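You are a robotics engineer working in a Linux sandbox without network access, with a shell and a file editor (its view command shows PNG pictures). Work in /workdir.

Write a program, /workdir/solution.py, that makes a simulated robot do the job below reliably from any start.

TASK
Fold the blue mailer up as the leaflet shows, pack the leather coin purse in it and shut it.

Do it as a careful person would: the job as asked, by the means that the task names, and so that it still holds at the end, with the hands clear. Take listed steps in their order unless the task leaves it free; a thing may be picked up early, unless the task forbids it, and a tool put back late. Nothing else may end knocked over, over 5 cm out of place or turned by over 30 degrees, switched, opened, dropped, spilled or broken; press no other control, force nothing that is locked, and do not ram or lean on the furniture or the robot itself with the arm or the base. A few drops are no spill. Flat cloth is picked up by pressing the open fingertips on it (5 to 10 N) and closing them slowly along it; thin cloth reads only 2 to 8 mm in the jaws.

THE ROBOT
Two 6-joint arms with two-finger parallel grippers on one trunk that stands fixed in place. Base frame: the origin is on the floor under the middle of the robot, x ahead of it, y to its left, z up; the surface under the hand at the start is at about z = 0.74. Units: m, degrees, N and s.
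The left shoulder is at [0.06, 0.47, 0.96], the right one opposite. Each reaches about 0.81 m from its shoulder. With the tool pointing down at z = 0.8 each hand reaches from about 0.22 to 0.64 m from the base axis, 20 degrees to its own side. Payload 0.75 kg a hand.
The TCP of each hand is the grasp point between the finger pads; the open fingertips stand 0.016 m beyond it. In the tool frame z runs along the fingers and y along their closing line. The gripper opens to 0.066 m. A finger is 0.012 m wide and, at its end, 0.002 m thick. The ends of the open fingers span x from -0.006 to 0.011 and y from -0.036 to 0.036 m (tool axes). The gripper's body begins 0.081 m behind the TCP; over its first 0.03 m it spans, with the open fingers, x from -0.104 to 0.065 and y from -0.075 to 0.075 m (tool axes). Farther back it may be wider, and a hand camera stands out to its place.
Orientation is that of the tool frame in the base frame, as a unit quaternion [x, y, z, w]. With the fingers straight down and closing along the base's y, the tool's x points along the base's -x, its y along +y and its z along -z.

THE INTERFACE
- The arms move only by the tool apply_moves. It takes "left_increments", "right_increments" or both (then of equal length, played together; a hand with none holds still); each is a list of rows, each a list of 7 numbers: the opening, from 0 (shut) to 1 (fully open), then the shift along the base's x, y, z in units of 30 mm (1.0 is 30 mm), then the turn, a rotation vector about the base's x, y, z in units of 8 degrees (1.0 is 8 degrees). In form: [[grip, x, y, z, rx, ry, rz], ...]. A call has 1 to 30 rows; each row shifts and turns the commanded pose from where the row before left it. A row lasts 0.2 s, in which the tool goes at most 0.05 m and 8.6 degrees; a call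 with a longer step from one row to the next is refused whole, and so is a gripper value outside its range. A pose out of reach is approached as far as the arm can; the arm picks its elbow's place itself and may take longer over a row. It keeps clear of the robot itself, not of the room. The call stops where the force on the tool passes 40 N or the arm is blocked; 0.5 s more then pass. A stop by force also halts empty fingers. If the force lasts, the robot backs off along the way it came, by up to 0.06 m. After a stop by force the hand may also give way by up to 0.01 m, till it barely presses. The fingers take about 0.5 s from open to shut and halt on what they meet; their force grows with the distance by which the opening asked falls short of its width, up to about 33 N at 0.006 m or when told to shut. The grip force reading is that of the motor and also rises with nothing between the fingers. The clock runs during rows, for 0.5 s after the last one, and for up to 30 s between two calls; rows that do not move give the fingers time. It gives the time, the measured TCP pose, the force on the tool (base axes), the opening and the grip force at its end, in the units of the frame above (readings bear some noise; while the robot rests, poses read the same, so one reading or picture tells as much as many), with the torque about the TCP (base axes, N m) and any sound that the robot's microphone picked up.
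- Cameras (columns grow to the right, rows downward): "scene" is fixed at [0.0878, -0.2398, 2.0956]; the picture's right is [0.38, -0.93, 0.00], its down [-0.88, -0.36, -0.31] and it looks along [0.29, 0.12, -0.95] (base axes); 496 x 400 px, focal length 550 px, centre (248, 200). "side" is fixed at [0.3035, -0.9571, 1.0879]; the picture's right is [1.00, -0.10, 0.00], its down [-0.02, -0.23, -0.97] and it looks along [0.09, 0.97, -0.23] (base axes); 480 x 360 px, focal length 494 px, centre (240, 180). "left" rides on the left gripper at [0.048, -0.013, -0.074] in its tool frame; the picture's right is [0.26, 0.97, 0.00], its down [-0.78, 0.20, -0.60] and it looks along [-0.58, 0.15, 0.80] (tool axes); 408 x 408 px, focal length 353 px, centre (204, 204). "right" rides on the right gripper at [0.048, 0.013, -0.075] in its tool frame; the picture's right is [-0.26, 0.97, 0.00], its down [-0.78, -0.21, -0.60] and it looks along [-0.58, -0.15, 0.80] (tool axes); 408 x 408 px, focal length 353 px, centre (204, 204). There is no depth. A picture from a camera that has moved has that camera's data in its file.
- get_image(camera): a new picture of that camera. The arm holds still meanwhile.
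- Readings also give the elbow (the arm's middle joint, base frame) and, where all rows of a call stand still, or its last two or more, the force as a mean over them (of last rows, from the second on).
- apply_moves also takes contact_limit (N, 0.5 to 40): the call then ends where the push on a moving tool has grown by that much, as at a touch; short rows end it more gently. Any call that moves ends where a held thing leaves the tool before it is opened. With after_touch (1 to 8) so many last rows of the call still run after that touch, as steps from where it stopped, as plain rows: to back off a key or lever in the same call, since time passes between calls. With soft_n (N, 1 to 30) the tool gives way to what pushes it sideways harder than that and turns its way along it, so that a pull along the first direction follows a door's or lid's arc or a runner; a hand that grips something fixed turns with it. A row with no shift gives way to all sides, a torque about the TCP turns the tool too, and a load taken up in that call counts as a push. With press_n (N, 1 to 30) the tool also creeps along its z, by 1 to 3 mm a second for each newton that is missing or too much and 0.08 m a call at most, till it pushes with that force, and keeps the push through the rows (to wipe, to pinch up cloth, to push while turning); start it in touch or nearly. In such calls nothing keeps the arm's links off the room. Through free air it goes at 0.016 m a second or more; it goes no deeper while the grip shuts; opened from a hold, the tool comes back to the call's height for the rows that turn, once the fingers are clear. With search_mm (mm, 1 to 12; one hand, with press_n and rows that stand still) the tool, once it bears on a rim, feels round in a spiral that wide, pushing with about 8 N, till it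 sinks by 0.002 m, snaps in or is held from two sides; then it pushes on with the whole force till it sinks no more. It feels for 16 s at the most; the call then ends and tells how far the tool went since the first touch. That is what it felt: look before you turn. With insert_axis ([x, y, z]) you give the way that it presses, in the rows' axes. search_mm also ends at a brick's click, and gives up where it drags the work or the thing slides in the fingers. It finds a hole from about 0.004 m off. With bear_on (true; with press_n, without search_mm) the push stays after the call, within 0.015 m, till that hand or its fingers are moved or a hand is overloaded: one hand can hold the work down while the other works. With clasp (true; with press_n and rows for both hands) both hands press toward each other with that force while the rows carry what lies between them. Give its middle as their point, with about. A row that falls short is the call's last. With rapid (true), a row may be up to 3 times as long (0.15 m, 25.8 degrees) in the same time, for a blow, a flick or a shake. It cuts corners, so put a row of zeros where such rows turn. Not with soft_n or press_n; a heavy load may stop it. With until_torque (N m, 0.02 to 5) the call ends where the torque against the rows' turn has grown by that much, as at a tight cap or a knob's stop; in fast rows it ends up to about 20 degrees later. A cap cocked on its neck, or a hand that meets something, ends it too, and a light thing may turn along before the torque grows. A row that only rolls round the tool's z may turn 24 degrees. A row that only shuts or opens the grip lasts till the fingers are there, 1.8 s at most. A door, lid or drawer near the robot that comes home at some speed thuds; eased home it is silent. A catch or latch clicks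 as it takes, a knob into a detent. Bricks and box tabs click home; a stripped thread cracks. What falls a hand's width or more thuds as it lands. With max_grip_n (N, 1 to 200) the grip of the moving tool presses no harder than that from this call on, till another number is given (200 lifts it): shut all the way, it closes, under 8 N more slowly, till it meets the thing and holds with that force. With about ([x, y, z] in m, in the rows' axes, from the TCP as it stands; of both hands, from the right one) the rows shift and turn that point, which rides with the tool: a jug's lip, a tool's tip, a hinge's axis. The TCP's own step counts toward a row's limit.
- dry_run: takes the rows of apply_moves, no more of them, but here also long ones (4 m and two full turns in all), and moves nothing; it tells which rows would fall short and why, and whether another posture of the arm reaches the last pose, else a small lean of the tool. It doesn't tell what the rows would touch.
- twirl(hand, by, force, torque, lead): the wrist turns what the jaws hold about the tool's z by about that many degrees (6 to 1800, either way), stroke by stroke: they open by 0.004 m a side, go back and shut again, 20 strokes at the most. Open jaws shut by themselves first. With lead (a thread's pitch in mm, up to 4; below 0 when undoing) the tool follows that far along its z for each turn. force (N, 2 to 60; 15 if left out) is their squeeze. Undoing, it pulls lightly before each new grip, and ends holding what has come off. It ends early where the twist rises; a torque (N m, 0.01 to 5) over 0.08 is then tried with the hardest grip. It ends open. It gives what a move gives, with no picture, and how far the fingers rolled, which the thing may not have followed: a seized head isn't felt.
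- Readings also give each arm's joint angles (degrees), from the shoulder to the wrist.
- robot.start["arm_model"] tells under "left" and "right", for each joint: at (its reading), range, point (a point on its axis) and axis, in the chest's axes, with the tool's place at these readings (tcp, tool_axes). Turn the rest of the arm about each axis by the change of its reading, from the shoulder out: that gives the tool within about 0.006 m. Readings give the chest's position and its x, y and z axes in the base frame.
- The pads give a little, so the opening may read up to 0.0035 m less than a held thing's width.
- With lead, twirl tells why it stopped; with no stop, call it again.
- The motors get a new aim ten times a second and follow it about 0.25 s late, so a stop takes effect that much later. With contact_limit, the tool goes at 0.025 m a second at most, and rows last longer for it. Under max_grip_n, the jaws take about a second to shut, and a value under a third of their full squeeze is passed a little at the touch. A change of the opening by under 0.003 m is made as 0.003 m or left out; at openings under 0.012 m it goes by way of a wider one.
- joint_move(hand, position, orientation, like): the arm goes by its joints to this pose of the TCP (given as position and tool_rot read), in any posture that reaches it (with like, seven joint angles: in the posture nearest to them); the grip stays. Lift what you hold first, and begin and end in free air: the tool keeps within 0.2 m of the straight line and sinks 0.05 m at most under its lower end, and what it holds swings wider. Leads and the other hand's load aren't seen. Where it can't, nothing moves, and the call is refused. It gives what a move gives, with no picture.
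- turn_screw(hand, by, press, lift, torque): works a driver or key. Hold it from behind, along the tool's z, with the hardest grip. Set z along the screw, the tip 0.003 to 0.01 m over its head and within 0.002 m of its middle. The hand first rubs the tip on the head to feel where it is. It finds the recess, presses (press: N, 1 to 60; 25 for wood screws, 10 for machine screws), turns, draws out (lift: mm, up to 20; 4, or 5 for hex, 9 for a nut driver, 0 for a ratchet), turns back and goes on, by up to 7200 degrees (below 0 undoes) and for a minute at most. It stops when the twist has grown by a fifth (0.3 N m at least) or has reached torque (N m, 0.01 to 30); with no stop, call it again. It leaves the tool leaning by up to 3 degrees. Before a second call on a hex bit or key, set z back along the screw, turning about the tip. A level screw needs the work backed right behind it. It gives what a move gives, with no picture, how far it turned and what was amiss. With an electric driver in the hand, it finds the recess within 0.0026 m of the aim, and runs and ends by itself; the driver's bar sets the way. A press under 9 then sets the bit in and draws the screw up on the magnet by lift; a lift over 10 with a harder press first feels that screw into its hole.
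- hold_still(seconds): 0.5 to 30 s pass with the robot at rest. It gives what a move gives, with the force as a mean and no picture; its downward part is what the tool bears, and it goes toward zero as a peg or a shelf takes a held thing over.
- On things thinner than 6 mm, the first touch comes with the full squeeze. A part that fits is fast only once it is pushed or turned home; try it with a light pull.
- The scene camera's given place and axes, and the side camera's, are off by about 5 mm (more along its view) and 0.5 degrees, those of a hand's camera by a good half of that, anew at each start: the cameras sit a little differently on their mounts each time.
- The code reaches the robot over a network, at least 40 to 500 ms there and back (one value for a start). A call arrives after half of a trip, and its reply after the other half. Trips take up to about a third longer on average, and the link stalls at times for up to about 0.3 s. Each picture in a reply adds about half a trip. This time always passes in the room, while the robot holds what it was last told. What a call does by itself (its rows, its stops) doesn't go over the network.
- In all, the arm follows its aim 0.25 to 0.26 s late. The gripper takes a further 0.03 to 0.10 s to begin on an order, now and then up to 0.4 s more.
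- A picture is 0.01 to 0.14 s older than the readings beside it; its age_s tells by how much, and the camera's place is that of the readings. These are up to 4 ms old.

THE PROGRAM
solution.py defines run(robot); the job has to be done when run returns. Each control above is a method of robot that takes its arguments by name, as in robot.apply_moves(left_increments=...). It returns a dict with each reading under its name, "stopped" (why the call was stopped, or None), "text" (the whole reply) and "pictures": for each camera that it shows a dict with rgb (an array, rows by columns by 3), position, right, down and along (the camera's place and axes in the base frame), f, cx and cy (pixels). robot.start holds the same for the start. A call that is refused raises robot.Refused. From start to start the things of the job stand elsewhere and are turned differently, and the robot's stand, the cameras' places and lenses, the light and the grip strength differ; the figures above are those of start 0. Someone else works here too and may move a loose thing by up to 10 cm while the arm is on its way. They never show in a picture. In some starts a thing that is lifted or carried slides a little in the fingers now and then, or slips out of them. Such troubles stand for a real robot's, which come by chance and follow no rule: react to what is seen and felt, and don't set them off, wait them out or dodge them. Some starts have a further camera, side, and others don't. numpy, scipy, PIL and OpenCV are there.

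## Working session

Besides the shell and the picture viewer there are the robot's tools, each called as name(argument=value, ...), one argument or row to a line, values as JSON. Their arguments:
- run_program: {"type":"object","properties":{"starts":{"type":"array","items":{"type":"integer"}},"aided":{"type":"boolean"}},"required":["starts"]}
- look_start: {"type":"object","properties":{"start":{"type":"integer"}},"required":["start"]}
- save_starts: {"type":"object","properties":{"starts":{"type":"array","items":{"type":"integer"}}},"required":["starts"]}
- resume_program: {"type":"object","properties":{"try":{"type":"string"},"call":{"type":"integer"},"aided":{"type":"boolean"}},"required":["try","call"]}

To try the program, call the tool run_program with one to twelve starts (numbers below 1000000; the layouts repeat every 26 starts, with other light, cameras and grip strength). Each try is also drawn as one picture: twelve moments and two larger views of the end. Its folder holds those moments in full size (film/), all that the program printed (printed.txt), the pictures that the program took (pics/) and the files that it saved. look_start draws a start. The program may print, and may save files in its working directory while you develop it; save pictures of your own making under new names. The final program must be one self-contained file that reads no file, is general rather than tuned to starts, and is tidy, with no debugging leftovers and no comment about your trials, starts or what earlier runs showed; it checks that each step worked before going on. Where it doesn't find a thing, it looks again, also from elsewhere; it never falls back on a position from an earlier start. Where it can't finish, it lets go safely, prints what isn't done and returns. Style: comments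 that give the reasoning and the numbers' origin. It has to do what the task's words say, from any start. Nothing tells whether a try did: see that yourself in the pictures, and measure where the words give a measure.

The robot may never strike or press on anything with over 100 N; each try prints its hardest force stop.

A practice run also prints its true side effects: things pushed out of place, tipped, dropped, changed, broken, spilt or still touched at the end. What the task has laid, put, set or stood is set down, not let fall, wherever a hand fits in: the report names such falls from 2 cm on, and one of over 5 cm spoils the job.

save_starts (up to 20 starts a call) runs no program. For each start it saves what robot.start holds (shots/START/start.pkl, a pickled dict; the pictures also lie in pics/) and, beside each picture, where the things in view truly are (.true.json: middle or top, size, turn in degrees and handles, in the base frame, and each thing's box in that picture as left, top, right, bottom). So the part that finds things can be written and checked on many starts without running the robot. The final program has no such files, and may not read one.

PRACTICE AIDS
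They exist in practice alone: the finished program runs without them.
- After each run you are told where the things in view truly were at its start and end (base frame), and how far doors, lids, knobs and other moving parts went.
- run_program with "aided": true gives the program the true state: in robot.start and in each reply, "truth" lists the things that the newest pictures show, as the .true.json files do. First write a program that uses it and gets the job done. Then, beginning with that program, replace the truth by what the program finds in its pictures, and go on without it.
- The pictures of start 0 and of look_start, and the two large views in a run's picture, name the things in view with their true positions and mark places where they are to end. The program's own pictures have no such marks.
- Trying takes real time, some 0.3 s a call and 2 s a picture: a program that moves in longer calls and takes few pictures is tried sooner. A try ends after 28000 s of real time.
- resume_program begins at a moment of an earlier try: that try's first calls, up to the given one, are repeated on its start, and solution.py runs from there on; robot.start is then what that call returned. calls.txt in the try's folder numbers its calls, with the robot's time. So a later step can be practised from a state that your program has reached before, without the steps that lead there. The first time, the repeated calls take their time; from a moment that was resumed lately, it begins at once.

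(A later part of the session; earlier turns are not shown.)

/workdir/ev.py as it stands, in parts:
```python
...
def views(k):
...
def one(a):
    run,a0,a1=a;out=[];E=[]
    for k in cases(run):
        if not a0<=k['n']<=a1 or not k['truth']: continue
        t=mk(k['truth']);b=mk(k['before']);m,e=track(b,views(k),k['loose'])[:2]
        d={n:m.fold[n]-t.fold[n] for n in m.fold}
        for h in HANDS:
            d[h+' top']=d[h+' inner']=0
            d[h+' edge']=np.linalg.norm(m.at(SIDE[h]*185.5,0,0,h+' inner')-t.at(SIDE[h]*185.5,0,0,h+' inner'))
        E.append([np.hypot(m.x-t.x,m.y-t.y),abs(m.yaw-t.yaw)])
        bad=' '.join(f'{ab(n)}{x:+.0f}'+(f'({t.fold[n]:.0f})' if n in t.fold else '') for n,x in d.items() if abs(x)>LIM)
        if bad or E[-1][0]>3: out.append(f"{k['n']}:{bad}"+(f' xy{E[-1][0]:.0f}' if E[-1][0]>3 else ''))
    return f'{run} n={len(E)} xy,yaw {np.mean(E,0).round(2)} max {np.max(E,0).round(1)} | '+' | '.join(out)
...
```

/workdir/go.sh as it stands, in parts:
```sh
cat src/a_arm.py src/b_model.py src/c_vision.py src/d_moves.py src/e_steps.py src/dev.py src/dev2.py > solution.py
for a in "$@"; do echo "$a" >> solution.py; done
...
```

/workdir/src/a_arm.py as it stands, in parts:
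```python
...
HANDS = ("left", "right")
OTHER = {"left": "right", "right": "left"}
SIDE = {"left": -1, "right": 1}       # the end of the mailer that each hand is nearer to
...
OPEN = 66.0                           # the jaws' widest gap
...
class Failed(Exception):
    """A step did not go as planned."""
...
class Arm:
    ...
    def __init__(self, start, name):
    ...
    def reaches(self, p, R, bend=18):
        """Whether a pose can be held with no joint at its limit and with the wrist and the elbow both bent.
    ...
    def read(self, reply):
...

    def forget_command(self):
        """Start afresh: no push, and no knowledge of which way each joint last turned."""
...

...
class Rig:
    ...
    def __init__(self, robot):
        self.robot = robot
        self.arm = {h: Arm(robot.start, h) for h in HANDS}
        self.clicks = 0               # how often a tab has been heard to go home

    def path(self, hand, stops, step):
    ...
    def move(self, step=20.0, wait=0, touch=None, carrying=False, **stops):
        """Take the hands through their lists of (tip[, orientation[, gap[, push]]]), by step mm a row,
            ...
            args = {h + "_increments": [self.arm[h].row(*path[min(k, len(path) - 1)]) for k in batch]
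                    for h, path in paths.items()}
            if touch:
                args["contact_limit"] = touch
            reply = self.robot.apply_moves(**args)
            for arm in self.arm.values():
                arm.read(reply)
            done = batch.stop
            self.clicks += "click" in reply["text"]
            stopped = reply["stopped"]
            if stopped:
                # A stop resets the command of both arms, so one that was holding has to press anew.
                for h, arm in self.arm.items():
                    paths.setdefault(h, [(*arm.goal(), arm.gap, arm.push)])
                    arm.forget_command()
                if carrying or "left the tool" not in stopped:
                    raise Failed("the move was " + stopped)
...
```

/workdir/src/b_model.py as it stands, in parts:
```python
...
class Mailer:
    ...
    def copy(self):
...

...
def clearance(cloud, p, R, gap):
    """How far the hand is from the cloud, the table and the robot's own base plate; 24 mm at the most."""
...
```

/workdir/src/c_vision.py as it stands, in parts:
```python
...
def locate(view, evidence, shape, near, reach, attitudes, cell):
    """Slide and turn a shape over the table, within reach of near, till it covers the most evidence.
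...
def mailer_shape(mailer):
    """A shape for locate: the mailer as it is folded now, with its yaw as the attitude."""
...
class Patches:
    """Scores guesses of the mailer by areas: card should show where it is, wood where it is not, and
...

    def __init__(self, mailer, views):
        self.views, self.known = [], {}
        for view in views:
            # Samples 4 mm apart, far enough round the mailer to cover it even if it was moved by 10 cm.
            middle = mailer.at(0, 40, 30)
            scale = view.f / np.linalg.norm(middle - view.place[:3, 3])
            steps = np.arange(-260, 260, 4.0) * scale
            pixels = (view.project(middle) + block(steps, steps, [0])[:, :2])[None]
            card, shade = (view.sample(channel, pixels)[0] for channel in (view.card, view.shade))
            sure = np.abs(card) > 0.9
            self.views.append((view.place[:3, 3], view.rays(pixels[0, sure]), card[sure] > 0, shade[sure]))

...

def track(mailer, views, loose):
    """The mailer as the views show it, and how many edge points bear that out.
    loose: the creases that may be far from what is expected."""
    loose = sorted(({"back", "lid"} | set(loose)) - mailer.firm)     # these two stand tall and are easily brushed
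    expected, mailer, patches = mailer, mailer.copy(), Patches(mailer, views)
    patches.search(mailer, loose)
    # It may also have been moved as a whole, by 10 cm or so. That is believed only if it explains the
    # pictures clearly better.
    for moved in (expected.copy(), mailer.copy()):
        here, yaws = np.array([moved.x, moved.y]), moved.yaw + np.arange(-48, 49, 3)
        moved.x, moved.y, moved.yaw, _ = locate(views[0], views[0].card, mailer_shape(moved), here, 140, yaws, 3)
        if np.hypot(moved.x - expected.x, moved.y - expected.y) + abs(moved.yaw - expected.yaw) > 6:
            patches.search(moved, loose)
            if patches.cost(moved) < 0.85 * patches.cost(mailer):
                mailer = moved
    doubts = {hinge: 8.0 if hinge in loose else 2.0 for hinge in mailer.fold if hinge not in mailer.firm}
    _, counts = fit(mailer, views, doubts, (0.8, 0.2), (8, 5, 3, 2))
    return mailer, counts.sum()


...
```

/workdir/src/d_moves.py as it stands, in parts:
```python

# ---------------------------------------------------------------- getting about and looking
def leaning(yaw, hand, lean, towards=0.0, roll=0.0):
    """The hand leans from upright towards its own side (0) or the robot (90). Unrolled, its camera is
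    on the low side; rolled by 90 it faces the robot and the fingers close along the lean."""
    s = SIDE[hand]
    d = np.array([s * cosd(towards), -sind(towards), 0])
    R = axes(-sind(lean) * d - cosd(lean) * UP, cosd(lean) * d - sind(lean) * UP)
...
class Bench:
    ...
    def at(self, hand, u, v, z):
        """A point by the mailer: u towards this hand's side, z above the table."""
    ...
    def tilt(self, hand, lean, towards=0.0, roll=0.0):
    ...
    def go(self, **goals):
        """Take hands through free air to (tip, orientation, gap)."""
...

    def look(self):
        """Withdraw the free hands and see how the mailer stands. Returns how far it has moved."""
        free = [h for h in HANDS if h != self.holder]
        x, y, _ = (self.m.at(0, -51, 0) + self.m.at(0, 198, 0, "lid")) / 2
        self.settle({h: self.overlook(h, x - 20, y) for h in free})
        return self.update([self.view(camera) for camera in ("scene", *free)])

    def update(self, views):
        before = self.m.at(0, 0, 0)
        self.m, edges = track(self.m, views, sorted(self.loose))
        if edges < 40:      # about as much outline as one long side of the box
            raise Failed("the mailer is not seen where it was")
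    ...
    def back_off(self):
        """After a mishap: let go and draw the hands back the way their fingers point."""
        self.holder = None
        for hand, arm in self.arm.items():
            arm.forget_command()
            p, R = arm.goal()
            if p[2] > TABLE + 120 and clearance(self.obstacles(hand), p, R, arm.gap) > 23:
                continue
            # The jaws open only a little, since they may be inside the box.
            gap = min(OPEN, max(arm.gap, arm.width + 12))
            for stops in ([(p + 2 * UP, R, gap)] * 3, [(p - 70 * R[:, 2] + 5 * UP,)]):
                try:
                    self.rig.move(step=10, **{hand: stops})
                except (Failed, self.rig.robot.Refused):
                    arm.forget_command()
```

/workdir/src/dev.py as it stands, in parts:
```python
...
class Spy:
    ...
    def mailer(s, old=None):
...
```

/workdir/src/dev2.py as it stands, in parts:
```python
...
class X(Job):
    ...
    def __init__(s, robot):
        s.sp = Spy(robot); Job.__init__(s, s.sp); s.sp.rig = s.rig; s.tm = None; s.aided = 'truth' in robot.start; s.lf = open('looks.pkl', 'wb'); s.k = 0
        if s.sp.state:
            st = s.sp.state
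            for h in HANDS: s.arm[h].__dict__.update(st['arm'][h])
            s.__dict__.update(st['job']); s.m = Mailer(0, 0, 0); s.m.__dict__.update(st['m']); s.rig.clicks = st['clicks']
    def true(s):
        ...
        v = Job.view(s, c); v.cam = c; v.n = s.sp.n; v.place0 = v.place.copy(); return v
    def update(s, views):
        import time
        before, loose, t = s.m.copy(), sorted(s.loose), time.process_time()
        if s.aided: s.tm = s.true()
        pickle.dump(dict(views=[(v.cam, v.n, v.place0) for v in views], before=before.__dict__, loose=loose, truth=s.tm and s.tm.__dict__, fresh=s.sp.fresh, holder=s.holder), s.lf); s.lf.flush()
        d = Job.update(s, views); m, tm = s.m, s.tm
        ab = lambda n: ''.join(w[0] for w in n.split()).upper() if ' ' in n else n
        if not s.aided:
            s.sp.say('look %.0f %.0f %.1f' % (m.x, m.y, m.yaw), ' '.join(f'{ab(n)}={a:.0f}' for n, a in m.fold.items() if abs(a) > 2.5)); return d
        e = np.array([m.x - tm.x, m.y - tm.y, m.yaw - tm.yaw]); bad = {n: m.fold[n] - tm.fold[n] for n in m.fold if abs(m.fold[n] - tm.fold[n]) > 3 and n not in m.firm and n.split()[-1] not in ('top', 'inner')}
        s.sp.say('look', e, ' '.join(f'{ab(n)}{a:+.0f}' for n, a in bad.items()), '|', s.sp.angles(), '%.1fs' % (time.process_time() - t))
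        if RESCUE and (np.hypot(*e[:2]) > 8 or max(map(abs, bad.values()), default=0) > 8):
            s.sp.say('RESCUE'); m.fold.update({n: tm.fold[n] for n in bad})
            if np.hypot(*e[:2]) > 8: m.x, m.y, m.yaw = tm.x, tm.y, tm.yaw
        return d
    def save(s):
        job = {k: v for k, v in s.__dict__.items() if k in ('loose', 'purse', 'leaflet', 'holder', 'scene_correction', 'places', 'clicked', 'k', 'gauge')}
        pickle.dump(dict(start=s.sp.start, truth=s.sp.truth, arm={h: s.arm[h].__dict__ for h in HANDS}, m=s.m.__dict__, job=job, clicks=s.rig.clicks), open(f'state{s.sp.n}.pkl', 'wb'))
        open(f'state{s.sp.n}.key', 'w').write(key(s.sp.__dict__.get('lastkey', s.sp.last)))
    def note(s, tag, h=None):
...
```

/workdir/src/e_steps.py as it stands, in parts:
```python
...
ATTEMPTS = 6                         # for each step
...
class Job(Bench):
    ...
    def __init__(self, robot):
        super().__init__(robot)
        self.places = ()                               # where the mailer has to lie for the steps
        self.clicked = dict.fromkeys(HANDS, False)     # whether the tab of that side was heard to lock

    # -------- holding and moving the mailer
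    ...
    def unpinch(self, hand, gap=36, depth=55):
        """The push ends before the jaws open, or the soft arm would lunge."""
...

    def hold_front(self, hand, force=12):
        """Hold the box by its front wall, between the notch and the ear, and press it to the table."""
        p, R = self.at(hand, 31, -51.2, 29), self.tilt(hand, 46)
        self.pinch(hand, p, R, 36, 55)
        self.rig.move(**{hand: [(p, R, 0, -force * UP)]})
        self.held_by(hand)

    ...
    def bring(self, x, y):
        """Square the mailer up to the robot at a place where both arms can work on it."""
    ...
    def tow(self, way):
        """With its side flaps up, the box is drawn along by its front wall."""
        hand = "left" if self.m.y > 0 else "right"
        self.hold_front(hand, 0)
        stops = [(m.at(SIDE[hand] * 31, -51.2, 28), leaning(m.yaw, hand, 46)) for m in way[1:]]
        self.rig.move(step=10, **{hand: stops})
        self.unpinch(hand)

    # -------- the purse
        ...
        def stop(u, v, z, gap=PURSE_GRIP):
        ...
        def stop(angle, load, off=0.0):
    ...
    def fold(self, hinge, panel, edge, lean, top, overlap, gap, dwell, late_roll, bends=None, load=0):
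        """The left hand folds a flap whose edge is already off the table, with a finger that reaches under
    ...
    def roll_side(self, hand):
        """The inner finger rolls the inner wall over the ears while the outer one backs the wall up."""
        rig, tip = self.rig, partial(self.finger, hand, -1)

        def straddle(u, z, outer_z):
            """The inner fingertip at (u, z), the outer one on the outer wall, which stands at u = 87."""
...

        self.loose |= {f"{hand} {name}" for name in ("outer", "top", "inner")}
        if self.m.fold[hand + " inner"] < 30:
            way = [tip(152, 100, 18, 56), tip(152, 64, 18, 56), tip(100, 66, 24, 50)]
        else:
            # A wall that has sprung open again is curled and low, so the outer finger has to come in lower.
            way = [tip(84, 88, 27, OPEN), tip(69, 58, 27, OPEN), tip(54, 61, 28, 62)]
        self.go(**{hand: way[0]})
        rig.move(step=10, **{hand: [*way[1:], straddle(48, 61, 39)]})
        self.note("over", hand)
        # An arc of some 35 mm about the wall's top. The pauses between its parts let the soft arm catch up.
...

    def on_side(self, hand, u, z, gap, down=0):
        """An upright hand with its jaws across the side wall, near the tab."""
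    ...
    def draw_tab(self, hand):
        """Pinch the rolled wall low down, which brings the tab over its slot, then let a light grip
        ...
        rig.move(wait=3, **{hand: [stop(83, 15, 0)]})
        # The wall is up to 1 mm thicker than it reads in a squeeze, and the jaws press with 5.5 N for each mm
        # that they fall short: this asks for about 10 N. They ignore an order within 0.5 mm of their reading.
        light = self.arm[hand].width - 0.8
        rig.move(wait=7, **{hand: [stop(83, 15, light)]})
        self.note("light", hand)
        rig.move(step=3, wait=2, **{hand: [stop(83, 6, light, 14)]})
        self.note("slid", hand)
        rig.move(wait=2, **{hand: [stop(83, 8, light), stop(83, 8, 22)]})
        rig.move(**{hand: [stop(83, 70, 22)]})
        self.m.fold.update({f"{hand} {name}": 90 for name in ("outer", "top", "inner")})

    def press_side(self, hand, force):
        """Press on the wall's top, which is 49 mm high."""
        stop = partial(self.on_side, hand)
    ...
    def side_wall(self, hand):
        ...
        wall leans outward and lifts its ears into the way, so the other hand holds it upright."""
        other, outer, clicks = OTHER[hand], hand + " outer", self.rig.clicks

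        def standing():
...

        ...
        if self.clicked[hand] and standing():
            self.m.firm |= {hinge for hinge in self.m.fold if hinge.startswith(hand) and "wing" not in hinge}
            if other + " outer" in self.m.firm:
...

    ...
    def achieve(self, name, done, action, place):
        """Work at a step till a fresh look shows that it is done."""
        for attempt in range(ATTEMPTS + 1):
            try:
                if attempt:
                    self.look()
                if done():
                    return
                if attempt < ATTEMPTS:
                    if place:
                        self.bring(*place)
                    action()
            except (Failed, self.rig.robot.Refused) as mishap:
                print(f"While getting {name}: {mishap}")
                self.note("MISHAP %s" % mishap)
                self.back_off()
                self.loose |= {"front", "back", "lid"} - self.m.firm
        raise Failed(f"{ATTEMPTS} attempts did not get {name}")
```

```bash
cd /workdir; cat src/b_model.py; cat src/0_head.py
```

```text
# ---------------------------------------------------------------- the mailer
# Coordinates on the flat blank: u runs to the right along the base, v from its middle towards the
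# lid. The outlines were measured in the hand cameras' pictures; the card is 2 mm thick.
def mirrored(half):
    return half + [(-u, v) for u, v in half[::-1] if u]


def make_panels():
    """name: (parent, a point of the crease, direction away from the crease, outline)."""
    front = [(0, -88), (7.4, -91.2), (10.5, -98.6), (84.2, -98.6), (84.2, -51.2)]      # with its thumb notch
    tuck = [(72, 198.4), (72, 219), (70.3, 227), (66, 234), (59, 238.7), (51, 240.3)]
    panels = {
        "base": (None, (0, 0), (0, 0), mirrored([(87, -51.2), (87, 51.2)])),
        "front": ("base", (0, -51.2), (0, -1), mirrored(front)),
        "back": ("base", (0, 51.2), (0, 1), mirrored([(84.2, 51.2), (84.2, 98.6)])),
        "lid": ("back", (0, 98.6), (0, 1), mirrored([(77.1, 98.6), (77.1, 198.4)])),
        "tuck": ("lid", (0, 198.4), (0, 1), mirrored(tuck)),
    }
    ear = [(84.2, 54.2), (126, 54.2), (130, 58), (130, 81), (105, 95.4), (84.2, 96.7)]
    wing = [(77.1, 101.3), (88, 106), (96, 113.3), (106.4, 127.8), (114.8, 143.5), (114.8, 180), (77.1, 192.5)]
    for hand, s in SIDE.items():
        # A side wall is double: an outer wall, a narrow top, and an inner wall whose tab locks in the floor.
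        for name, parent, u0, outline in (
                ("front ear", "front", 84.2, [(u, -v) for u, v in ear]),
                ("back ear", "back", 84.2, ear),
                ("wing", "lid", 77.1, wing),
                ("outer", "base", 87, [(87, -52.2), (134.6, -52.2), (134.6, 52.2), (87, 52.2)]),
                ("top", hand + " outer", 134.6, [(134.6, -48.7), (140.2, -48.7), (140.2, 48.7), (134.6, 48.7)]),
                ("inner", hand + " top", 140.2, [(140.2, -48.4), (185.5, -45.5), (185.5, 45.5), (140.2, 48.4)])):
            panels[hand + " " + name] = (parent, (s * u0, 0), (s, 0), [(s * u, v) for u, v in outline])
    return panels


PANELS = make_panels()


def sheet(panel):
    """Points along a panel's outline and all over it, closer together than a finger is wide; flat coordinates."""
    corners = np.array([(u, v, 0.0) for u, v in PANELS[panel][3]])
    rim = [np.linspace(a, b, int(np.linalg.norm(b - a) / 5) + 1, endpoint=False)
           for a, b in zip(corners, np.roll(corners, -1, 0))]
    outline = np.array(PANELS[panel][3], np.float32)
    (u0, v0), (u1, v1) = outline.min(0), outline.max(0)
    inside = [(u, v, 0.0) for u in np.arange(u0 + 4, u1, 9) for v in np.arange(v0 + 4, v1, 9)
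              if cv2.pointPolygonTest(outline, (float(u), float(v)), False) > 0]
    return np.vstack(rim + inside)


SHEETS = {panel: sheet(panel) for panel in PANELS}


class Mailer:
    """Where the mailer lies and how far each crease is folded (0 is flat). A crease has the name of the
    panel beyond it. At a yaw of -90 the front wall faces the robot."""

    def __init__(self, x, y, yaw):
        self.x, self.y, self.yaw = x, y, yaw
        self.fold = dict.fromkeys(list(PANELS)[1:], 0.0)
        self.firm = frozenset()     # creases that a locked side wall holds square

    def copy(self):
        twin = Mailer(self.x, self.y, self.yaw)
        twin.fold, twin.firm = dict(self.fold), self.firm
        return twin

    def frame(self, panel="base", folds=None, parent_frame=None):
        """(R, t) that take a panel's flat coordinates, with heights from its mid-plane, into the room.
        folds: angles to use in place of the present ones."""
        parent, crease, away, _ = PANELS[panel]
        if parent is None:
            return turn(UP * np.radians(self.yaw)), np.array([self.x, self.y, TABLE + 1])
        R, t = parent_frame or self.frame(parent, folds)
        angle = (folds or {}).get(panel, self.fold[panel])
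        hinge, crease = turn(np.radians(angle) * np.array([away[1], -away[0], 0.0])), np.array([*crease, 0.0])
        return R @ hinge, t + R @ (crease - hinge @ crease)

    def frames(self):
        frames = {}
        for panel, (parent, *_) in PANELS.items():
            frames[panel] = self.frame(panel, None, frames.get(parent))
        return frames

    def at(self, u, v, height, panel="base", folds=None):
        """A point of a panel, in the room; a height of -1 is its outer face."""
        R, t = self.frame(panel, folds)
        return t + R @ (u, v, height)

    def polygons(self):
        return [np.array(PANELS[panel][3]) @ R[:, :2].T + t for panel, (R, t) in self.frames().items()]

    def cloud(self):
        return np.vstack([SHEETS[panel] @ R.T + t for panel, (R, t) in self.frames().items()])


# ---------------------------------------------------------------- the hand's shape
def block(*spans):
    """All points that take one coordinate from each span."""
    return np.array(np.meshgrid(*spans), float).reshape(3, -1).T


@lru_cache(None)
def hand_parts(gap):
    """(corners, face equations) of convex pieces that cover the hand, from its fingertips in tool axes.
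    The body has its given measures; the fingers are wedges, measured in the cameras' pictures."""
    finger = np.array([(0, 0, 16), (10, 0, 16), (0, 2, 16), (10, 2, 16), (-28, 5, -50), (20, 4, -29), (-28, 33, -50),
                       (20, 23, -29), (-25, 5, -70), (20, 5, -70), (-25, 42, -70), (20, 42, -70)]) + (0, gap / 2, 0)
    parts = [finger, finger * (1, -1, 1),
             block((-30, 25), (-75, 75), (-111, -70)),      # the fingers' rail
             block((-104, -25), (-23, 23), (-135, -81)),    # a bracket on the far side
             block((25, 65), (-28, 28), (-111, -66)),       # the camera
             block((-45, 45), (-35, 35), (-200, -111))]     # motor and wrist
    return [(part - TIP, ConvexHull(part - TIP).equations) for part in parts]


def hand_cloud(p, R, gap):
    """Points all through a hand at this pose: the corners of its pieces and some between them."""
    points = [(part[:, None] * t + part * (1 - t)).reshape(-1, 3)
              for part, _ in hand_parts(round(gap)) for t in (0.2, 0.5)]
    return np.unique(np.vstack(points).round(), axis=0) @ R.T + p


def clearance(cloud, p, R, gap):
    """How far the hand is from the cloud, the table and the robot's own base plate; 24 mm at the most."""
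    parts = hand_parts(round(gap))
    local = (cloud - p) @ R
    local = local[(np.abs(local - (-25, 0, -95)) < (125, 110, 135)).all(1)]      # farther points cannot matter
    room = [(local @ faces[:, :3].T + faces[:, 3]).max(1).min(initial=25.0) - 1 for _, faces in parts]
    corners = np.vstack([part for part, _ in parts]) @ R.T + p
    off_plate = np.maximum(corners[:, 0] - PLATE[0], corners[:, 2] - PLATE[1]).min()
    return min(*room, corners[:, 2].min() - TABLE, off_plate)
"""Fold the blue mailer from its flat blank, pack the coin purse in it and shut it.

The order is the leaflet's: long walls up, ears in, side walls up, side walls rolled over the ears and
locked, tuck flap and wings folded, lid shut. The purse goes in just before the lid comes down.

The card is modelled as stiff panels on springy creases. The flat blank first serves as a gauge for
the arms' and cameras' errors. From then on one hand holds the work while the other folds, mostly by
pushing a crease well past its mark so that it springs back to it. After each step the model is fitted
to fresh pictures, and the step is repeated until they show that it is done.

Lengths are in mm, forces in N and angles in degrees, except for joint angles and rotation vectors,
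which are in radians. Only the calls to the robot use metres.
"""
```

```bash
cd /workdir; for r in 2607 2618 2603 2620; do awk 'NR>=50 && NR<=125 {c=$4=="get_image"?"g":($4=="joint_move"?"j":($4=="hold_still"?"H":"m")); if(c=="m") printf "%d:%.1f ",$1,$2-t; else printf "%s ",c; t=$2}' runs/073_start$r/calls.txt; echo; echo; done; cat runs/073_start2607/printed.txt | cut -c1-150; sed -n '/===== 1 /,/===== 2 /p' runs/077_start2609/out.txt | cut -c1-150
```

```text
g g 52:2.9 g g g g 57:2.6 g 59:2.6 g g 62:2.4 g 64:4.0 g 66:2.1 67:2.7 68:3.3 69:1.6 70:1.5 71:2.4 g g g g 76:4.1 g 78:6.4 79:1.3 80:1.5 81:3.0 82:1.5 83:4.2 g g g 87:4.9 88:1.7 89:1.1 g g 92:4.1 93:1.3 94:1.6 95:1.3 96:1.4 97:2.3 98:1.3 99:2.4 100:3.1 j j g g g 106:5.8 107:1.7 108:0.9 g g 111:4.0 112:1.3 113:1.6 114:2.5 115:4.3 116:1.4 117:1.1 118:1.2 119:1.3 120:2.2 121:2.5 122:6.8 123:2.7 124:2.0 125:1.1 

g 51:3.6 g 53:4.8 g g 56:3.8 g g g g 61:3.3 g g 64:1.5 g 66:3.6 67:2.7 68:2.8 69:1.2 g 71:3.6 g 73:3.2 g 75:2.1 76:2.1 77:3.3 78:2.3 79:1.5 80:3.0 g g g g 85:5.0 g 87:7.1 88:0.9 89:1.3 90:1.5 91:5.2 92:1.7 93:4.1 g g g 97:7.1 98:1.4 99:1.5 100:2.0 101:1.5 102:4.0 g g g 106:5.1 107:1.6 108:0.9 g g 111:4.1 112:1.3 113:1.6 114:2.5 115:4.3 116:1.3 117:1.2 118:1.1 119:1.3 120:2.2 121:2.5 122:6.8 123:2.6 124:1.9 125:1.1 

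50:99.3 g g g g 55:3.0 g g g 59:3.8 60:2.7 61:2.8 62:1.3 g 64:3.3 g 66:3.4 67:2.8 68:2.8 69:1.3 g 71:3.4 g 73:5.0 g 75:2.0 76:2.2 77:3.5 78:1.6 79:1.5 80:3.0 g g g g 85:5.2 g 87:6.0 88:1.3 89:1.5 90:4.0 91:1.5 92:5.4 g g g 96:6.0 97:1.8 98:1.1 g g 101:3.9 102:1.4 103:1.6 104:2.5 105:4.4 106:1.3 107:1.1 108:1.3 109:1.3 110:2.2 111:2.5 112:6.8 113:2.8 114:2.0 115:1.1 116:1.2 117:3.6 g g g 121:7.1 122:1.7 123:0.9 g g 

g g g g 54:3.0 g g g 58:3.2 g 60:1.9 61:2.5 62:2.6 63:1.4 64:1.4 65:2.2 g g g g 70:4.0 g 72:5.7 73:1.2 74:1.4 75:2.9 76:1.4 77:4.0 g g g 81:4.7 82:1.6 83:0.8 g g 86:3.8 87:1.1 88:1.4 89:2.4 90:4.4 91:1.4 92:0.9 93:1.1 94:1.3 95:2.0 96:2.4 97:6.6 98:2.6 99:1.8 100:0.9 101:1.0 102:3.4 g g g 106:9.1 107:1.6 108:1.0 g g 111:3.7 112:3.0 113:6.6 114:1.2 H 116:2.6 117:1.2 118:0.8 119:3.5 g g g 123:5.9 124:1.2 125:1.4 

While getting the lid off the table: the move was stopped in row 4 (right hand): the force on the tool passed its limit at 40 N (the readings are from
The mailer is folded, packed and shut.
72 ===== 1 the lid off the table t=140
76 slid l at [-105.6  -74.2    2.3] err [ 2.2 -0.6  1.3] F [-9.  0. 17.] w0.0 g26  | 337 51 -88.9 
76 slid r at [ 197.1 -135.7    2.6] err [ 0.7 -2.1  1.6] F [-10.  14.   1.] w0.0 g25  | 337 51 -88.9 
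81 look [ 0.2  0.4 -0.1]  |  3.5s
85 slid l at [-143.1  -32.3    2.2] err [ 0.5 -2.9  1.2] F [2. 9. 2.] w0.0 g26  | 321 39 -89.5 
85 slid r at [168.4 -35.5   2.6] err [ 2.  -1.   1.6] F [-10.  11.   4.] w0.0 g26  | 321 39 -89.5 
90 look [ 0.1  0.3 -0. ]  |  0.9s
93 hold r at [-43.5  -6.5   4.9] err [-3.5 -0.5  3.9] F [ 4. -2. 30.] w0.0 g26  | 322 42 -89.5 
95 look [ 0.3  0.6 -0.1]  |  0.6s
99 engaged l at [-72.8 157.5   6.3] err [ 0.2 -0.3  2. ] F [ 2. 14. -7.] w66.1 g1  | 322 42 -89.3 
100 peeled l at [-73.  135.2  79.7] err [ 0.1 -1.2  1.4] F [ 5. 15. -5.] w66.1 g2 back=24 LW=3 lid=14 | 322 42 -89.3 
106 engaged l at [-72.3 157.4   7.6] err [ 0.8 -0.2  3.7] F [ 5. 18. -7.] w66.1 g2 back=4 LW=1 lid=-2 | 322 42 -89.3 
108 peeled l at [-74.   70.1 126.7] err [-1.   2.4  3.6] F [ 5. 10. -3.] w65.8 g1 back=62 LW=4 lid=11 | 322 42 -89.3 
115 look [ 0.2  0.1 -0. ]  | back=28? LW=1 lid=1 1.5s
115 ===== 2 the back wall up t=230
```

```bash
cd /workdir; cat > hf.py <<'EOF'
import pickle,sys,glob,re,numpy as np
def load(name):
    L=[]
    with open(name,'rb') as f:
        while True:
            try: L.append(pickle.load(f))
            except EOFError: return L
lim=float(sys.argv[1])
for d in sorted(sum([glob.glob('runs/'+a) for a in sys.argv[2:]],[])):
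    try: txt=open(d+'/out.txt').read()
    except: continue
    tags={};step={}
    for l in txt.split('\n'):
        w=l.split()
        if len(w)>2 and w[0].isdigit():
            if w[1]=='=====': step[int(w[0])]=w[2]
            elif w[1] not in('TEXT','look'): tags[int(w[0])]=w[1]
    out=[];k='-'
    for n,name,kw,r in load(d+'/log.pkl')[1:]:
        k=step.get(n-1,k)
        for h in('left','right'):
            if name!='get_image' and h+'_wrist_force' in r:
                F=np.linalg.norm(r[h+'_wrist_force'])
                if F>lim: out.append(f"#{k}:{n}{h[0]}{'' if h+'_increments' in kw else '*'}{tags.get(n,'')}={F:.0f}")
    print(d[5:],' '.join(out))
EOF
python3 hf.py 33 '069*' '077*' | cut -c1-900
```

```text
069_start15 #10:403lslid=33
069_start16 
069_start19 
069_start2 
069_start22 
069_start23 
069_start24 
069_start25 #5:195rhold=33
069_start4 
077_start2609 
077_start2613 #10:343lpressed=37 #11:419rslid=35
077_start2621 
```

```bash
cd /workdir; cat > solution.py <<'EOF'
def run(robot):
    s = robot.start
    print([l for l in s['text'].split('\n') if l.startswith(('right_pos', 'left_pos', 'right_wrist', 'left_wrist'))])
EOF
```

```text
(no output)
```

resume_program(
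  try="073_start2607",
  call=94,
)

```text
start 2607: the program ran to its end; ended at 177 s after 0 calls; force stops 0; side effects: pk mailer is still touched; picture: runs/079_start2607/film.png
truly, at the start (base frame, m): blue mailer middle [0.302, 0.035, 0.741], turned -106.0 degrees; leather coin purse middle [0.328, -0.228, 0.752], turned -138.0 degrees; blue mailer inside top [0.306, 0.034, 0.742], turned -106.0 degrees; blue mailer right lid wing middle [0.421, -0.096, 0.741], turned to 0.0 degrees (shut 90.0, open 0.0); blue mailer right back ear middle [0.344, -0.087, 0.741], turned to 0.0 degrees (shut 90.0, open 0.0); blue mailer right inner wall middle [0.258, -0.122, 0.741], turned to 0.0 degrees (shut 90.0, open 0.0); blue mailer right wall top middle [0.265, -0.098, 0.741], turned to -0.0 degrees (shut 90.0, open 0.0); blue mailer right outer wall middle [0.272, -0.072, 0.741], turned to -0.0 degrees (shut 90.0, open 0.0); blue mailer left outer wall middle [0.332, 0.142, 0.741], turned to -0.0 degrees (shut 90.0, open 0.0); blue mailer left wall top middle [0.339, 0.168, 0.741], turned to -0.0 degrees (shut 90.0, open 0.0); blue mailer left back ear middle [0.401, 0.117, 0.741], turned to 0.0 degrees (shut 90.0, open 0.0); blue mailer left inner wall middle [0.346, 0.192, 0.741], turned to 0.0 degrees (shut 90.0, open 0.0); blue mailer back wall middle [0.374, 0.015, 0.741], turned to -0.0 degrees (shut 90.0, open 0.0); blue mailer left front ear middle [0.26, 0.157, 0.741], turned to -0.0 degrees (shut 90.0, open 0.0); blue mailer lid middle [0.445, -0.005, 0.741], turned to -0.0 degrees (shut 90.0, open 0.0); blue mailer front wall middle [0.23, 0.055, 0.741], turned to 0.0 degrees (shut 90.0, open 0.0)
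truly, at the end (base frame, m): blue mailer middle [0.321, 0.046, 0.741], turned -92.0 degrees; leather coin purse middle [0.505, -0.33, 0.752], turned -89.0 degrees; blue mailer inside top [0.325, 0.046, 0.742], turned -92.0 degrees; blue mailer left lid wing middle [0.474, 0.136, 0.741], turned to 0.0 degrees (shut 90.0, open 0.0); blue mailer front wall middle [0.246, 0.048, 0.741], turned to 0.0 degrees (shut 90.0, open 0.0); blue mailer left outer wall middle [0.324, 0.157, 0.741], turned to 0.0 degrees (shut 90.0, open 0.0); blue mailer lid middle [0.47, 0.042, 0.741], turned to 0.0 degrees (shut 90.0, open 0.0); blue mailer back wall middle [0.396, 0.044, 0.741], turned to -0.0 degrees (shut 90.0, open 0.0); blue mailer tuck flap middle [0.54, 0.04, 0.741], turned to -0.0 degrees (shut 90.0, open 0.0); blue mailer left back ear middle [0.397, 0.15, 0.741], turned to 0.0 degrees (shut 90.0, open 0.0); blue mailer left front ear middle [0.25, 0.154, 0.741], turned to 0.0 degrees (shut 90.0, open 0.0); blue mailer left wall top middle [0.325, 0.184, 0.741], turned to -0.1 degrees (shut 90.0, open 0.0); blue mailer left inner wall middle [0.325, 0.209, 0.741], turned to 0.1 degrees (shut 90.0, open 0.0); blue mailer right outer wall middle [0.318, -0.065, 0.741], turned to 0.1 degrees (shut 90.0, open 0.0); blue mailer right front ear middle [0.245, -0.058, 0.741], turned to 0.0 degrees (shut 90.0, open 0.0); blue mailer right back ear middle [0.392, -0.062, 0.741], turned to 0.0 degrees (shut 90.0, open 0.0)
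truly, parts that move: blue mailer right lid wing turns from 90 (shut) to 0 (open) degrees: 0 at the start, 0 to 0 on the way, 0 at the end; blue mailer right back ear turns from 90 (shut) to 0 (open) degrees: 0 at the start, 0 to 0 on the way, 0 at the end; blue mailer right inner wall turns from 90 (shut) to 0 (open) degrees: 0 at the start, 0 to 0.2 on the way, 0.2 at the end; blue mailer right wall top turns from 90 (shut) to 0 (open) degrees: -0 at the start, -0.2 to -0 on the way, -0.2 at the end; blue mailer right outer wall turns from 90 (shut) to 0 (open) degrees: -0 at the start, -0 to 0.1 on the way, 0.1 at the end; blue mailer left outer wall turns from 90 (shut) to 0 (open) degrees: -0 at the start, -0 to -0 on the way, 0 at the end; blue mailer left wall top turns from 90 (shut) to 0 (open) degrees: -0 at the start, -0.1 to -0 on the way, -0.1 at the end; blue mailer left back ear turns from 90 (shut) to 0 (open) degrees: 0 at the start, 0 to 0 on the way, 0 at the end
['left_position: [0.4809, 0.1155, 0.7547]', 'left_wrist_force: [-8.1, 6.0, 8.3]', 'right_position: [0.3191, 0.078, 0.7647]', 'right_wrist_force: [0.0, 2.4, 21.7]']
```

resume_program(
  try="073_start2607",
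  call=95,
)

```text
start 2607: the program ran to its end; ended at 179 s after 0 calls; force stops 1, the hardest at 40 N; side effects: none; picture: runs/080_start2607/film.png
truly, at the start (base frame, m): blue mailer middle [0.302, 0.035, 0.741], turned -106.0 degrees; leather coin purse middle [0.328, -0.228, 0.752], turned -138.0 degrees; blue mailer inside top [0.306, 0.034, 0.742], turned -106.0 degrees; blue mailer right lid wing middle [0.421, -0.096, 0.741], turned to 0.0 degrees (shut 90.0, open 0.0); blue mailer right back ear middle [0.344, -0.087, 0.741], turned to 0.0 degrees (shut 90.0, open 0.0); blue mailer right inner wall middle [0.258, -0.122, 0.741], turned to 0.0 degrees (shut 90.0, open 0.0); blue mailer right wall top middle [0.265, -0.098, 0.741], turned to -0.0 degrees (shut 90.0, open 0.0); blue mailer right outer wall middle [0.272, -0.072, 0.741], turned to -0.0 degrees (shut 90.0, open 0.0); blue mailer left outer wall middle [0.332, 0.142, 0.741], turned to -0.0 degrees (shut 90.0, open 0.0); blue mailer left wall top middle [0.339, 0.168, 0.741], turned to -0.0 degrees (shut 90.0, open 0.0); blue mailer left back ear middle [0.401, 0.117, 0.741], turned to 0.0 degrees (shut 90.0, open 0.0); blue mailer left inner wall middle [0.346, 0.192, 0.741], turned to 0.0 degrees (shut 90.0, open 0.0); blue mailer back wall middle [0.374, 0.015, 0.741], turned to -0.0 degrees (shut 90.0, open 0.0); blue mailer left front ear middle [0.26, 0.157, 0.741], turned to -0.0 degrees (shut 90.0, open 0.0); blue mailer lid middle [0.445, -0.005, 0.741], turned to -0.0 degrees (shut 90.0, open 0.0); blue mailer front wall middle [0.23, 0.055, 0.741], turned to 0.0 degrees (shut 90.0, open 0.0)
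truly, at the end (base frame, m): blue mailer middle [0.319, 0.045, 0.741], turned -91.0 degrees; leather coin purse middle [0.505, -0.33, 0.752], turned -89.0 degrees; blue mailer inside top [0.323, 0.045, 0.743], turned -91.0 degrees; blue mailer left lid wing middle [0.471, 0.137, 0.741], turned to -0.0 degrees (shut 90.0, open 0.0); blue mailer front wall middle [0.244, 0.047, 0.741], turned to 0.0 degrees (shut 90.0, open 0.0); blue mailer lid middle [0.468, 0.042, 0.741], turned to -0.0 degrees (shut 90.0, open 0.0); blue mailer left outer wall middle [0.321, 0.156, 0.741], turned to 0.0 degrees (shut 90.0, open 0.0); blue mailer back wall middle [0.394, 0.044, 0.741], turned to 0.0 degrees (shut 90.0, open 0.0); blue mailer left back ear middle [0.395, 0.15, 0.741], turned to 0.0 degrees (shut 90.0, open 0.0); blue mailer tuck flap middle [0.538, 0.041, 0.741], turned to 0.0 degrees (shut 90.0, open 0.0); blue mailer left front ear middle [0.248, 0.153, 0.741], turned to 0.0 degrees (shut 90.0, open 0.0); blue mailer left wall top middle [0.322, 0.183, 0.741], turned to -0.1 degrees (shut 90.0, open 0.0); blue mailer left inner wall middle [0.322, 0.209, 0.741], turned to 0.1 degrees (shut 90.0, open 0.0); blue mailer right outer wall middle [0.317, -0.066, 0.741], turned to 0.1 degrees (shut 90.0, open 0.0); blue mailer right front ear middle [0.243, -0.059, 0.741], turned to 0.0 degrees (shut 90.0, open 0.0); blue mailer right back ear middle [0.39, -0.062, 0.741], turned to 0.0 degrees (shut 90.0, open 0.0)
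truly, parts that move: blue mailer right lid wing turns from 90 (shut) to 0 (open) degrees: 0 at the start, 0 to 0 on the way, 0 at the end; blue mailer right back ear turns from 90 (shut) to 0 (open) degrees: 0 at the start, 0 to 0 on the way, 0 at the end; blue mailer right inner wall turns from 90 (shut) to 0 (open) degrees: 0 at the start, 0 to 0 on the way, 0 at the end; blue mailer right wall top turns from 90 (shut) to 0 (open) degrees: -0 at the start, -0 to -0 on the way, -0 at the end; blue mailer right outer wall turns from 90 (shut) to 0 (open) degrees: -0 at the start, -0 to 0.1 on the way, 0.1 at the end; blue mailer left outer wall turns from 90 (shut) to 0 (open) degrees: -0 at the start, -0 to -0 on the way, 0 at the end; blue mailer left wall top turns from 90 (shut) to 0 (open) degrees: -0 at the start, -0.1 to -0 on the way, -0.1 at the end; blue mailer left back ear turns from 90 (shut) to 0 (open) degrees: 0 at the start, 0 to 0 on the way, 0 at the end
['left_position: [0.4728, 0.1153, 0.7549]', 'left_wrist_force: [1.2, -0.8, 0.3]', 'right_position: [0.3191, 0.0778, 0.766]', 'right_wrist_force: [1.1, -0.1, 0.7]']
```

```bash
cd /workdir; cat > ed1.py <<'EOF'
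def sub(f, a, b):
    s = open(f).read(); assert s.count(a) == 1, (f, a, s.count(a)); open(f, 'w').write(s.replace(a, b))
A, C, D, E = 'src/a_arm.py', 'src/c_vision.py', 'src/d_moves.py', 'src/e_steps.py'
sub(A, '''        self.clicks = 0               # how often a tab has been heard to go home
''', '''        self.clicked = False          # whether the tab that is being worked on has been heard to go home
''')
sub(A, '''self.clicks += "click" in reply["text"]''', '''self.clicked |= "click" in reply["text"]''')
sub(E, '''        self.places = ()                               # where the mailer has to lie for the steps
        self.clicked = dict.fromkeys(HANDS, False)     # whether the tab of that side was heard to lock
''', '''        self.places = ()      # where the mailer has to lie for the steps
''')
sub(E, '''        if self.m.fold[hand + " inner"] < 30:
            way = [tip(152, 100, 18, 56), tip(152, 64, 18, 56), tip(100, 66, 24, 50)]
        else:
            # A wall that has sprung open again is curled and low, so the outer finger has to come in lower.
            way = [tip(84, 88, 27, OPEN), tip(69, 58, 27, OPEN), tip(54, 61, 28, 62)]
        self.go(**{hand: way[0]})
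        rig.move(step=10, **{hand: [*way[1:], straddle(48, 61, 39)]})
''', '''        # The open jaws keep the outer finger 30 mm lower than the inner one, so that it also gets under a
        # wall that has sprung open again, whose top is then only 36 mm high.
        way = [tip(152, 64, 18, 56), tip(100, 66, 25, OPEN), tip(69, 59, 27, OPEN), tip(54, 61, 28, 62)]
        self.go(**{hand: tip(152, 100, 18, 56)})
        rig.move(step=10, **{hand: [*way, straddle(48, 61, 39)]})
''')
sub(E, '''        self.loose |= {f"{hand} {name}" for name in ("outer", "top", "inner")}
        # The open jaws''', '''        # The open jaws''')
sub(E, '''        # The wall is up to 1 mm thicker than it reads in a squeeze, and the jaws press with 5.5 N for each mm
        # that they fall short: this asks for about 10 N. They ignore an order within 0.5 mm of their reading.
        light = self.arm[hand].width - 0.8
        rig.move(wait=7, **{hand: [stop(83, 15, light)]})
        self.note("light", hand)
        rig.move(step=3, wait=2, **{hand: [stop(83, 6, light, 14)]})
        self.note("slid", hand)
        rig.move(wait=2, **{hand: [stop(83, 8, light), stop(83, 8, 22)]})
        rig.move(**{hand: [stop(83, 70, 22)]})
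        self.m.fold.update({f"{hand} {name}": 90 for name in ("outer", "top", "inner")})
''', '''        # The wall is up to 1 mm thicker than it reads in a squeeze, and the jaws press with 5.5 N for each mm
        # that they fall short: this asks for about 8 N. They may leave out a change under 3 mm, so they open first.
        light = self.arm[hand].width - 0.7
        rig.move(wait=3, **{hand: [stop(83, 15, light + 6)]})
        self.note("eased", hand)
        rig.move(wait=5, **{hand: [stop(83, 15, light)]})
        self.note("light", hand)
        # The push takes the sliding fingertips another 5 mm down, to just over the floor.
        rig.move(step=3, wait=2, **{hand: [stop(83, 8, light, 14)]})
        self.note("slid", hand)
        rig.move(wait=2, **{hand: [stop(83, 9, light), stop(83, 9, 22)]})
        rig.move(**{hand: [stop(83, 70, 22)]})
''')
s = open(E).read(); a = s.index('        other, outer, clicks = OTHER[hand]'); b = s.index('            self.m.firm |= {hinge for hinge in self.m.fold if hinge.startswith')
s = s[:a] + '''        rig, other, outer = self.rig, OTHER[hand], hand + " outer"
        creases = {outer, hand + " top", hand + " inner"}

        def standing():
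            """With its tab out of the slot, the wall springs back to about 50 degrees, if not always at once."""
            return self.m.fold[outer] >= 82

        if standing():
            self.loose |= creases
        (self.hold_front if self.m.firm else self.hold_back)(other)
        self.loose |= creases
        if not (rig.clicked and standing()):
            if standing():
                self.go(**{hand: self.on_side(hand, 83, 70, 28)})
                rig.move(step=10, **{hand: [self.on_side(hand, 83, 25, 28)]})
            else:
                self.roll_side(hand)
            self.draw_tab(hand)
            self.m.fold.update(dict.fromkeys(creases, 90.0))
            if not rig.clicked:
                self.look()
        for force in (18, 26):      # catches take up to about 25 N
            if standing():
                self.press_side(hand, force)
            if rig.clicked:
                break
        self.unpinch(other, depth=55 if self.m.firm else 85)
        self.loose |= {outer} if rig.clicked else creases
        self.look()
        if rig.clicked and standing():
            rig.clicked = False
''' + s[b:]
open(E, 'w').write(s)
# the holder lets go last
sub(D, '''        """After a mishap: let go and draw the hands back the way their fingers point."""
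        self.holder = None
        for hand, arm in self.arm.items():
            arm.forget_command()
''', '''        """After a mishap: let go and draw the hands back the way their fingers point. The hand that holds
        the mailer goes last, or a finger that is caught in a crease would carry it off."""
        hands, self.holder = sorted(HANDS, key=lambda hand: hand == self.holder), None
        for hand in hands:
            arm = self.arm[hand]
            arm.forget_command()
''')
# a wider search after a mishap
sub(C, '''    def __init__(self, mailer, views):
        self.views, self.known = [], {}
        for view in views:
            # Samples 4 mm apart, far enough round the mailer to cover it even if it was moved by 10 cm.
''', '''    def __init__(self, mailer, views, reach):
        self.views, self.known = [], {}
        for view in views:
            # Samples 4 mm apart, far enough round the mailer to cover it even if it was moved by reach.
''')
sub(C, '''np.arange(-260, 260, 4.0) * scale''', '''np.arange(-120 - reach, 120 + reach, 4.0) * scale''')
sub(C, '''def track(mailer, views, loose):
    """The mailer as the views show it, and how many edge points bear that out.
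    loose: the creases that may be far from what is expected."""''', '''def track(mailer, views, loose, reach):
    """The mailer as the views show it, and how many edge points bear that out.
    loose: the creases that may be far from what is expected. reach: how far it may have been moved."""''')
sub(C, '''Patches(mailer, views)
''', '''Patches(mailer, views, reach)
''')
sub(C, '''    # It may also have been moved as a whole, by 10 cm or so. That is believed only if it explains the
    # pictures clearly better.
    for moved in (expected.copy(), mailer.copy()):
        here, yaws = np.array([moved.x, moved.y]), moved.yaw + np.arange(-48, 49, 3)
        moved.x, moved.y, moved.yaw, _ = locate(views[0], views[0].card, mailer_shape(moved), here, 140, yaws, 3)
''', '''    # That it was moved as a whole is believed only if this explains the pictures clearly better.
    for moved in (expected.copy(), mailer.copy()):
        here, yaws = np.array([moved.x, moved.y]), moved.yaw + 3 * np.arange(-(reach // 9), reach // 9 + 1)
        moved.x, moved.y, moved.yaw, _ = locate(views[0], views[0].card, mailer_shape(moved), here, reach, yaws, 3)
''')
sub(D, '''    def look(self):
''', '''    def look(self, reach=NUDGED):
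''')
sub(D, '''for camera in ("scene", *free)])

    def update(self, views):
        before = self.m.at(0, 0, 0)
        self.m, edges = track(self.m, views, sorted(self.loose))
''', '''for camera in ("scene", *free)], reach)

    def look_anew(self):
        """After a mishap the mailer may lie anywhere near, with its walls bent. If it is far off, the hands
        were badly placed to see it, and look again."""
        loose = self.loose | {"front"}
        for _ in range(3):
            self.loose = set(loose)
            if self.look(DRAGGED) < 40:
                break

    def update(self, views, reach=NUDGED):
        before = self.m.at(0, 0, 0)
        self.m, edges = track(self.m, views, sorted(self.loose), reach)
''')
sub(D, '''# ---------------------------------------------------------------- getting about and looking
''', '''# ---------------------------------------------------------------- getting about and looking
NUDGED = 144       # how far off the mailer is sought as a rule: someone may move it by 10 cm
DRAGGED = 306      # and after a mishap, in which a hand may have taken it along


''')
sub(E, '''        for attempt in range(ATTEMPTS + 1):
            try:
                if attempt:
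                    self.look()
                if done():
                    return
                if attempt < ATTEMPTS:
                    if place:
                        self.bring(*place)
                    action()
            except (Failed, self.rig.robot.Refused) as mishap:
                print(f"While getting {name}: {mishap}")
                self.note("MISHAP %s" % mishap)
                self.back_off()
                self.loose |= {"front", "back", "lid"} - self.m.firm
''', '''        look = None
        for attempt in range(ATTEMPTS + 1):
            try:
                if look:
                    look()
                if done():
                    return
                if attempt < ATTEMPTS:
                    if place:
                        self.bring(*place)
                    action()
                look = self.look
            except (Failed, self.rig.robot.Refused) as mishap:
                print(f"While getting {name}: {mishap}")
                self.note("MISHAP %s" % mishap)
                self.back_off()
                look = self.look_anew
''')
# towing with whichever hand and lean reaches
sub(E, '''    def hold_front(self, hand, force=12):
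        """Hold the box by its front wall, between the notch and the ear, and press it to the table."""
        p, R = self.at(hand, 31, -51.2, 29), self.tilt(hand, 46)
''', '''    def hold_front(self, hand, force=12, lean=46):
        """Hold the box by its front wall, between the notch and the ear, and press it to the table."""
        p, R = self.at(hand, 31, -51.2, 29), self.tilt(hand, lean)
''')
sub(E, '''        hand = "left" if self.m.y > 0 else "right"
        self.hold_front(hand, 0)
        stops = [(m.at(SIDE[hand] * 31, -51.2, 28), leaning(m.yaw, hand, 46)) for m in way[1:]]
        self.rig.move(step=10, **{hand: stops})
        self.unpinch(hand)
''', '''        for hand, lean in product(HANDS if self.m.y > 0 else HANDS[::-1], (46, 30, 15)):
            stops = [(m.at(SIDE[hand] * 31, -51.2, 28), leaning(m.yaw, hand, lean)) for m in way]
            if all(self.arm[hand].reaches(p, R, 15) and clearance(self.leaflet, p, R, 36) > 10 for p, R in stops):
                break
        else:
            raise Failed("neither hand reaches the box")
        self.hold_front(hand, 0, lean)
        self.rig.move(step=10, **{hand: stops[1:]})
        self.unpinch(hand)
''')
V = 'src/dev2.py'
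sub(V, "; s.rig.clicks = st['clicks']", "; s.rig.clicked = st.get('clicked', False)")
sub(V, "clicks=s.rig.clicks)", "clicked=s.rig.clicked)")
sub(V, "def update(s, views):", "def update(s, views, reach=NUDGED):")
sub(V, "Job.update(s, views)", "Job.update(s, views, reach)")
sub('ev.py', "track(b,views(k),k['loose'])", "track(b,views(k),k['loose'],int(os.environ.get('REACH',144)))")
EOF
python3 ed1.py && sh go.sh; cat t5.py | head -60; cat vz.py
```

```text
exec(open('dry.py').read())
import sys
for n in map(int,sys.argv[1:]):
    j=D(n);j.prepare();out=f'{n} {np.round(j.places).ravel()}'+j.report('aside')
    try:
        for h in ():
            V=j.viewpoints(h,10);out+=f' v{len(V)}'
            for p in V: j.go(**{h:p})
            j.aside()
        out+=j.report('cal');j.look()
        j.park_purse();out+=j.report('park');j.look()
        j.bring(*j.places[0]);out+=j.report('slide')
        j.lift_lid();out+=j.report('lift');j.look()
        j.bring(*j.places[1]);j.back_wall();out+=j.report('back');j.look();j.bring(*j.places[2]);out+=j.report('slide2')
        j.crease_front();out+=j.report('crease');j.look();j.lift_front();out+=j.report('lf');j.look();j.front_wall();out+=j.report('fw');j.look()
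        j.bring(*j.places[3]);out+=j.report('slide3')
        for h in HANDS: j.ears(h);out+=j.report('ears'+h[0]);j.look()
        for h in HANDS: j.raise_side(h);out+=j.report("raise"+h[0]);j.look()
        for h in HANDS: j.side_wall(h);out+=j.report("side"+h[0]);j.look()
        j.m.fold.update(back=90,front=90);j.crease_tuck();out+=j.report('tuck');j.look()
        for h in HANDS: j.wing(h);out+=j.report('wing'+h[0]);j.look()
        j.open_lid();out+=j.report('open');j.look();j.pack();out+=j.report('pack');j.look();j.shut();out+=j.report('shut')
    except Failed as e: out+=' FAILED '+str(e)
    print(out,flush=True)
"""offline vision helpers"""
import pickle,json,time,glob
for f in('a_arm','b_model','c_vision'): exec(open(f'src/{f}.py').read())
from mont import mont
np.set_printoptions(suppress=True,linewidth=200,precision=2)
def truth0(s):
    T={}
    for f in glob.glob(f'shots/{s}/pics/*.true.json'):
        x=json.load(open(f));x=x if isinstance(x,list) else x.get('things',x)
        T.update({t['name']:t for t in x})
    return T
def draw(m,view,k=2,crop=None):
    im=cv2.resize(view.rgb[...,::-1].clip(0,255).astype('u1'),None,fx=k,fy=k,interpolation=cv2.INTER_CUBIC)
    o=Outline(m,view)
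    if len(o.points):
        off,_=o.measure(2)
        for p,r,s,f in zip(o.pixels,o.rim,o.seam,off):
            if r or s: cv2.circle(im,tuple(np.round(((p+.5)*k-.5)*16).astype(int).tolist()),16,((0,255,0) if r else (0,255,255)) if np.isfinite(f) else (0,0,255),-1,cv2.LINE_AA,4)
    if crop:
        c=(view.project(m.at(0,30,30))*k).astype(int);im=cv2.copyMakeBorder(im,crop,crop,crop,crop,0);c=np.clip(c,0,np.array(im.shape[1::-1])-2*crop)+crop
        im=im[c[1]-crop:c[1]+crop,c[0]-crop:c[0]+crop]
    return im
```

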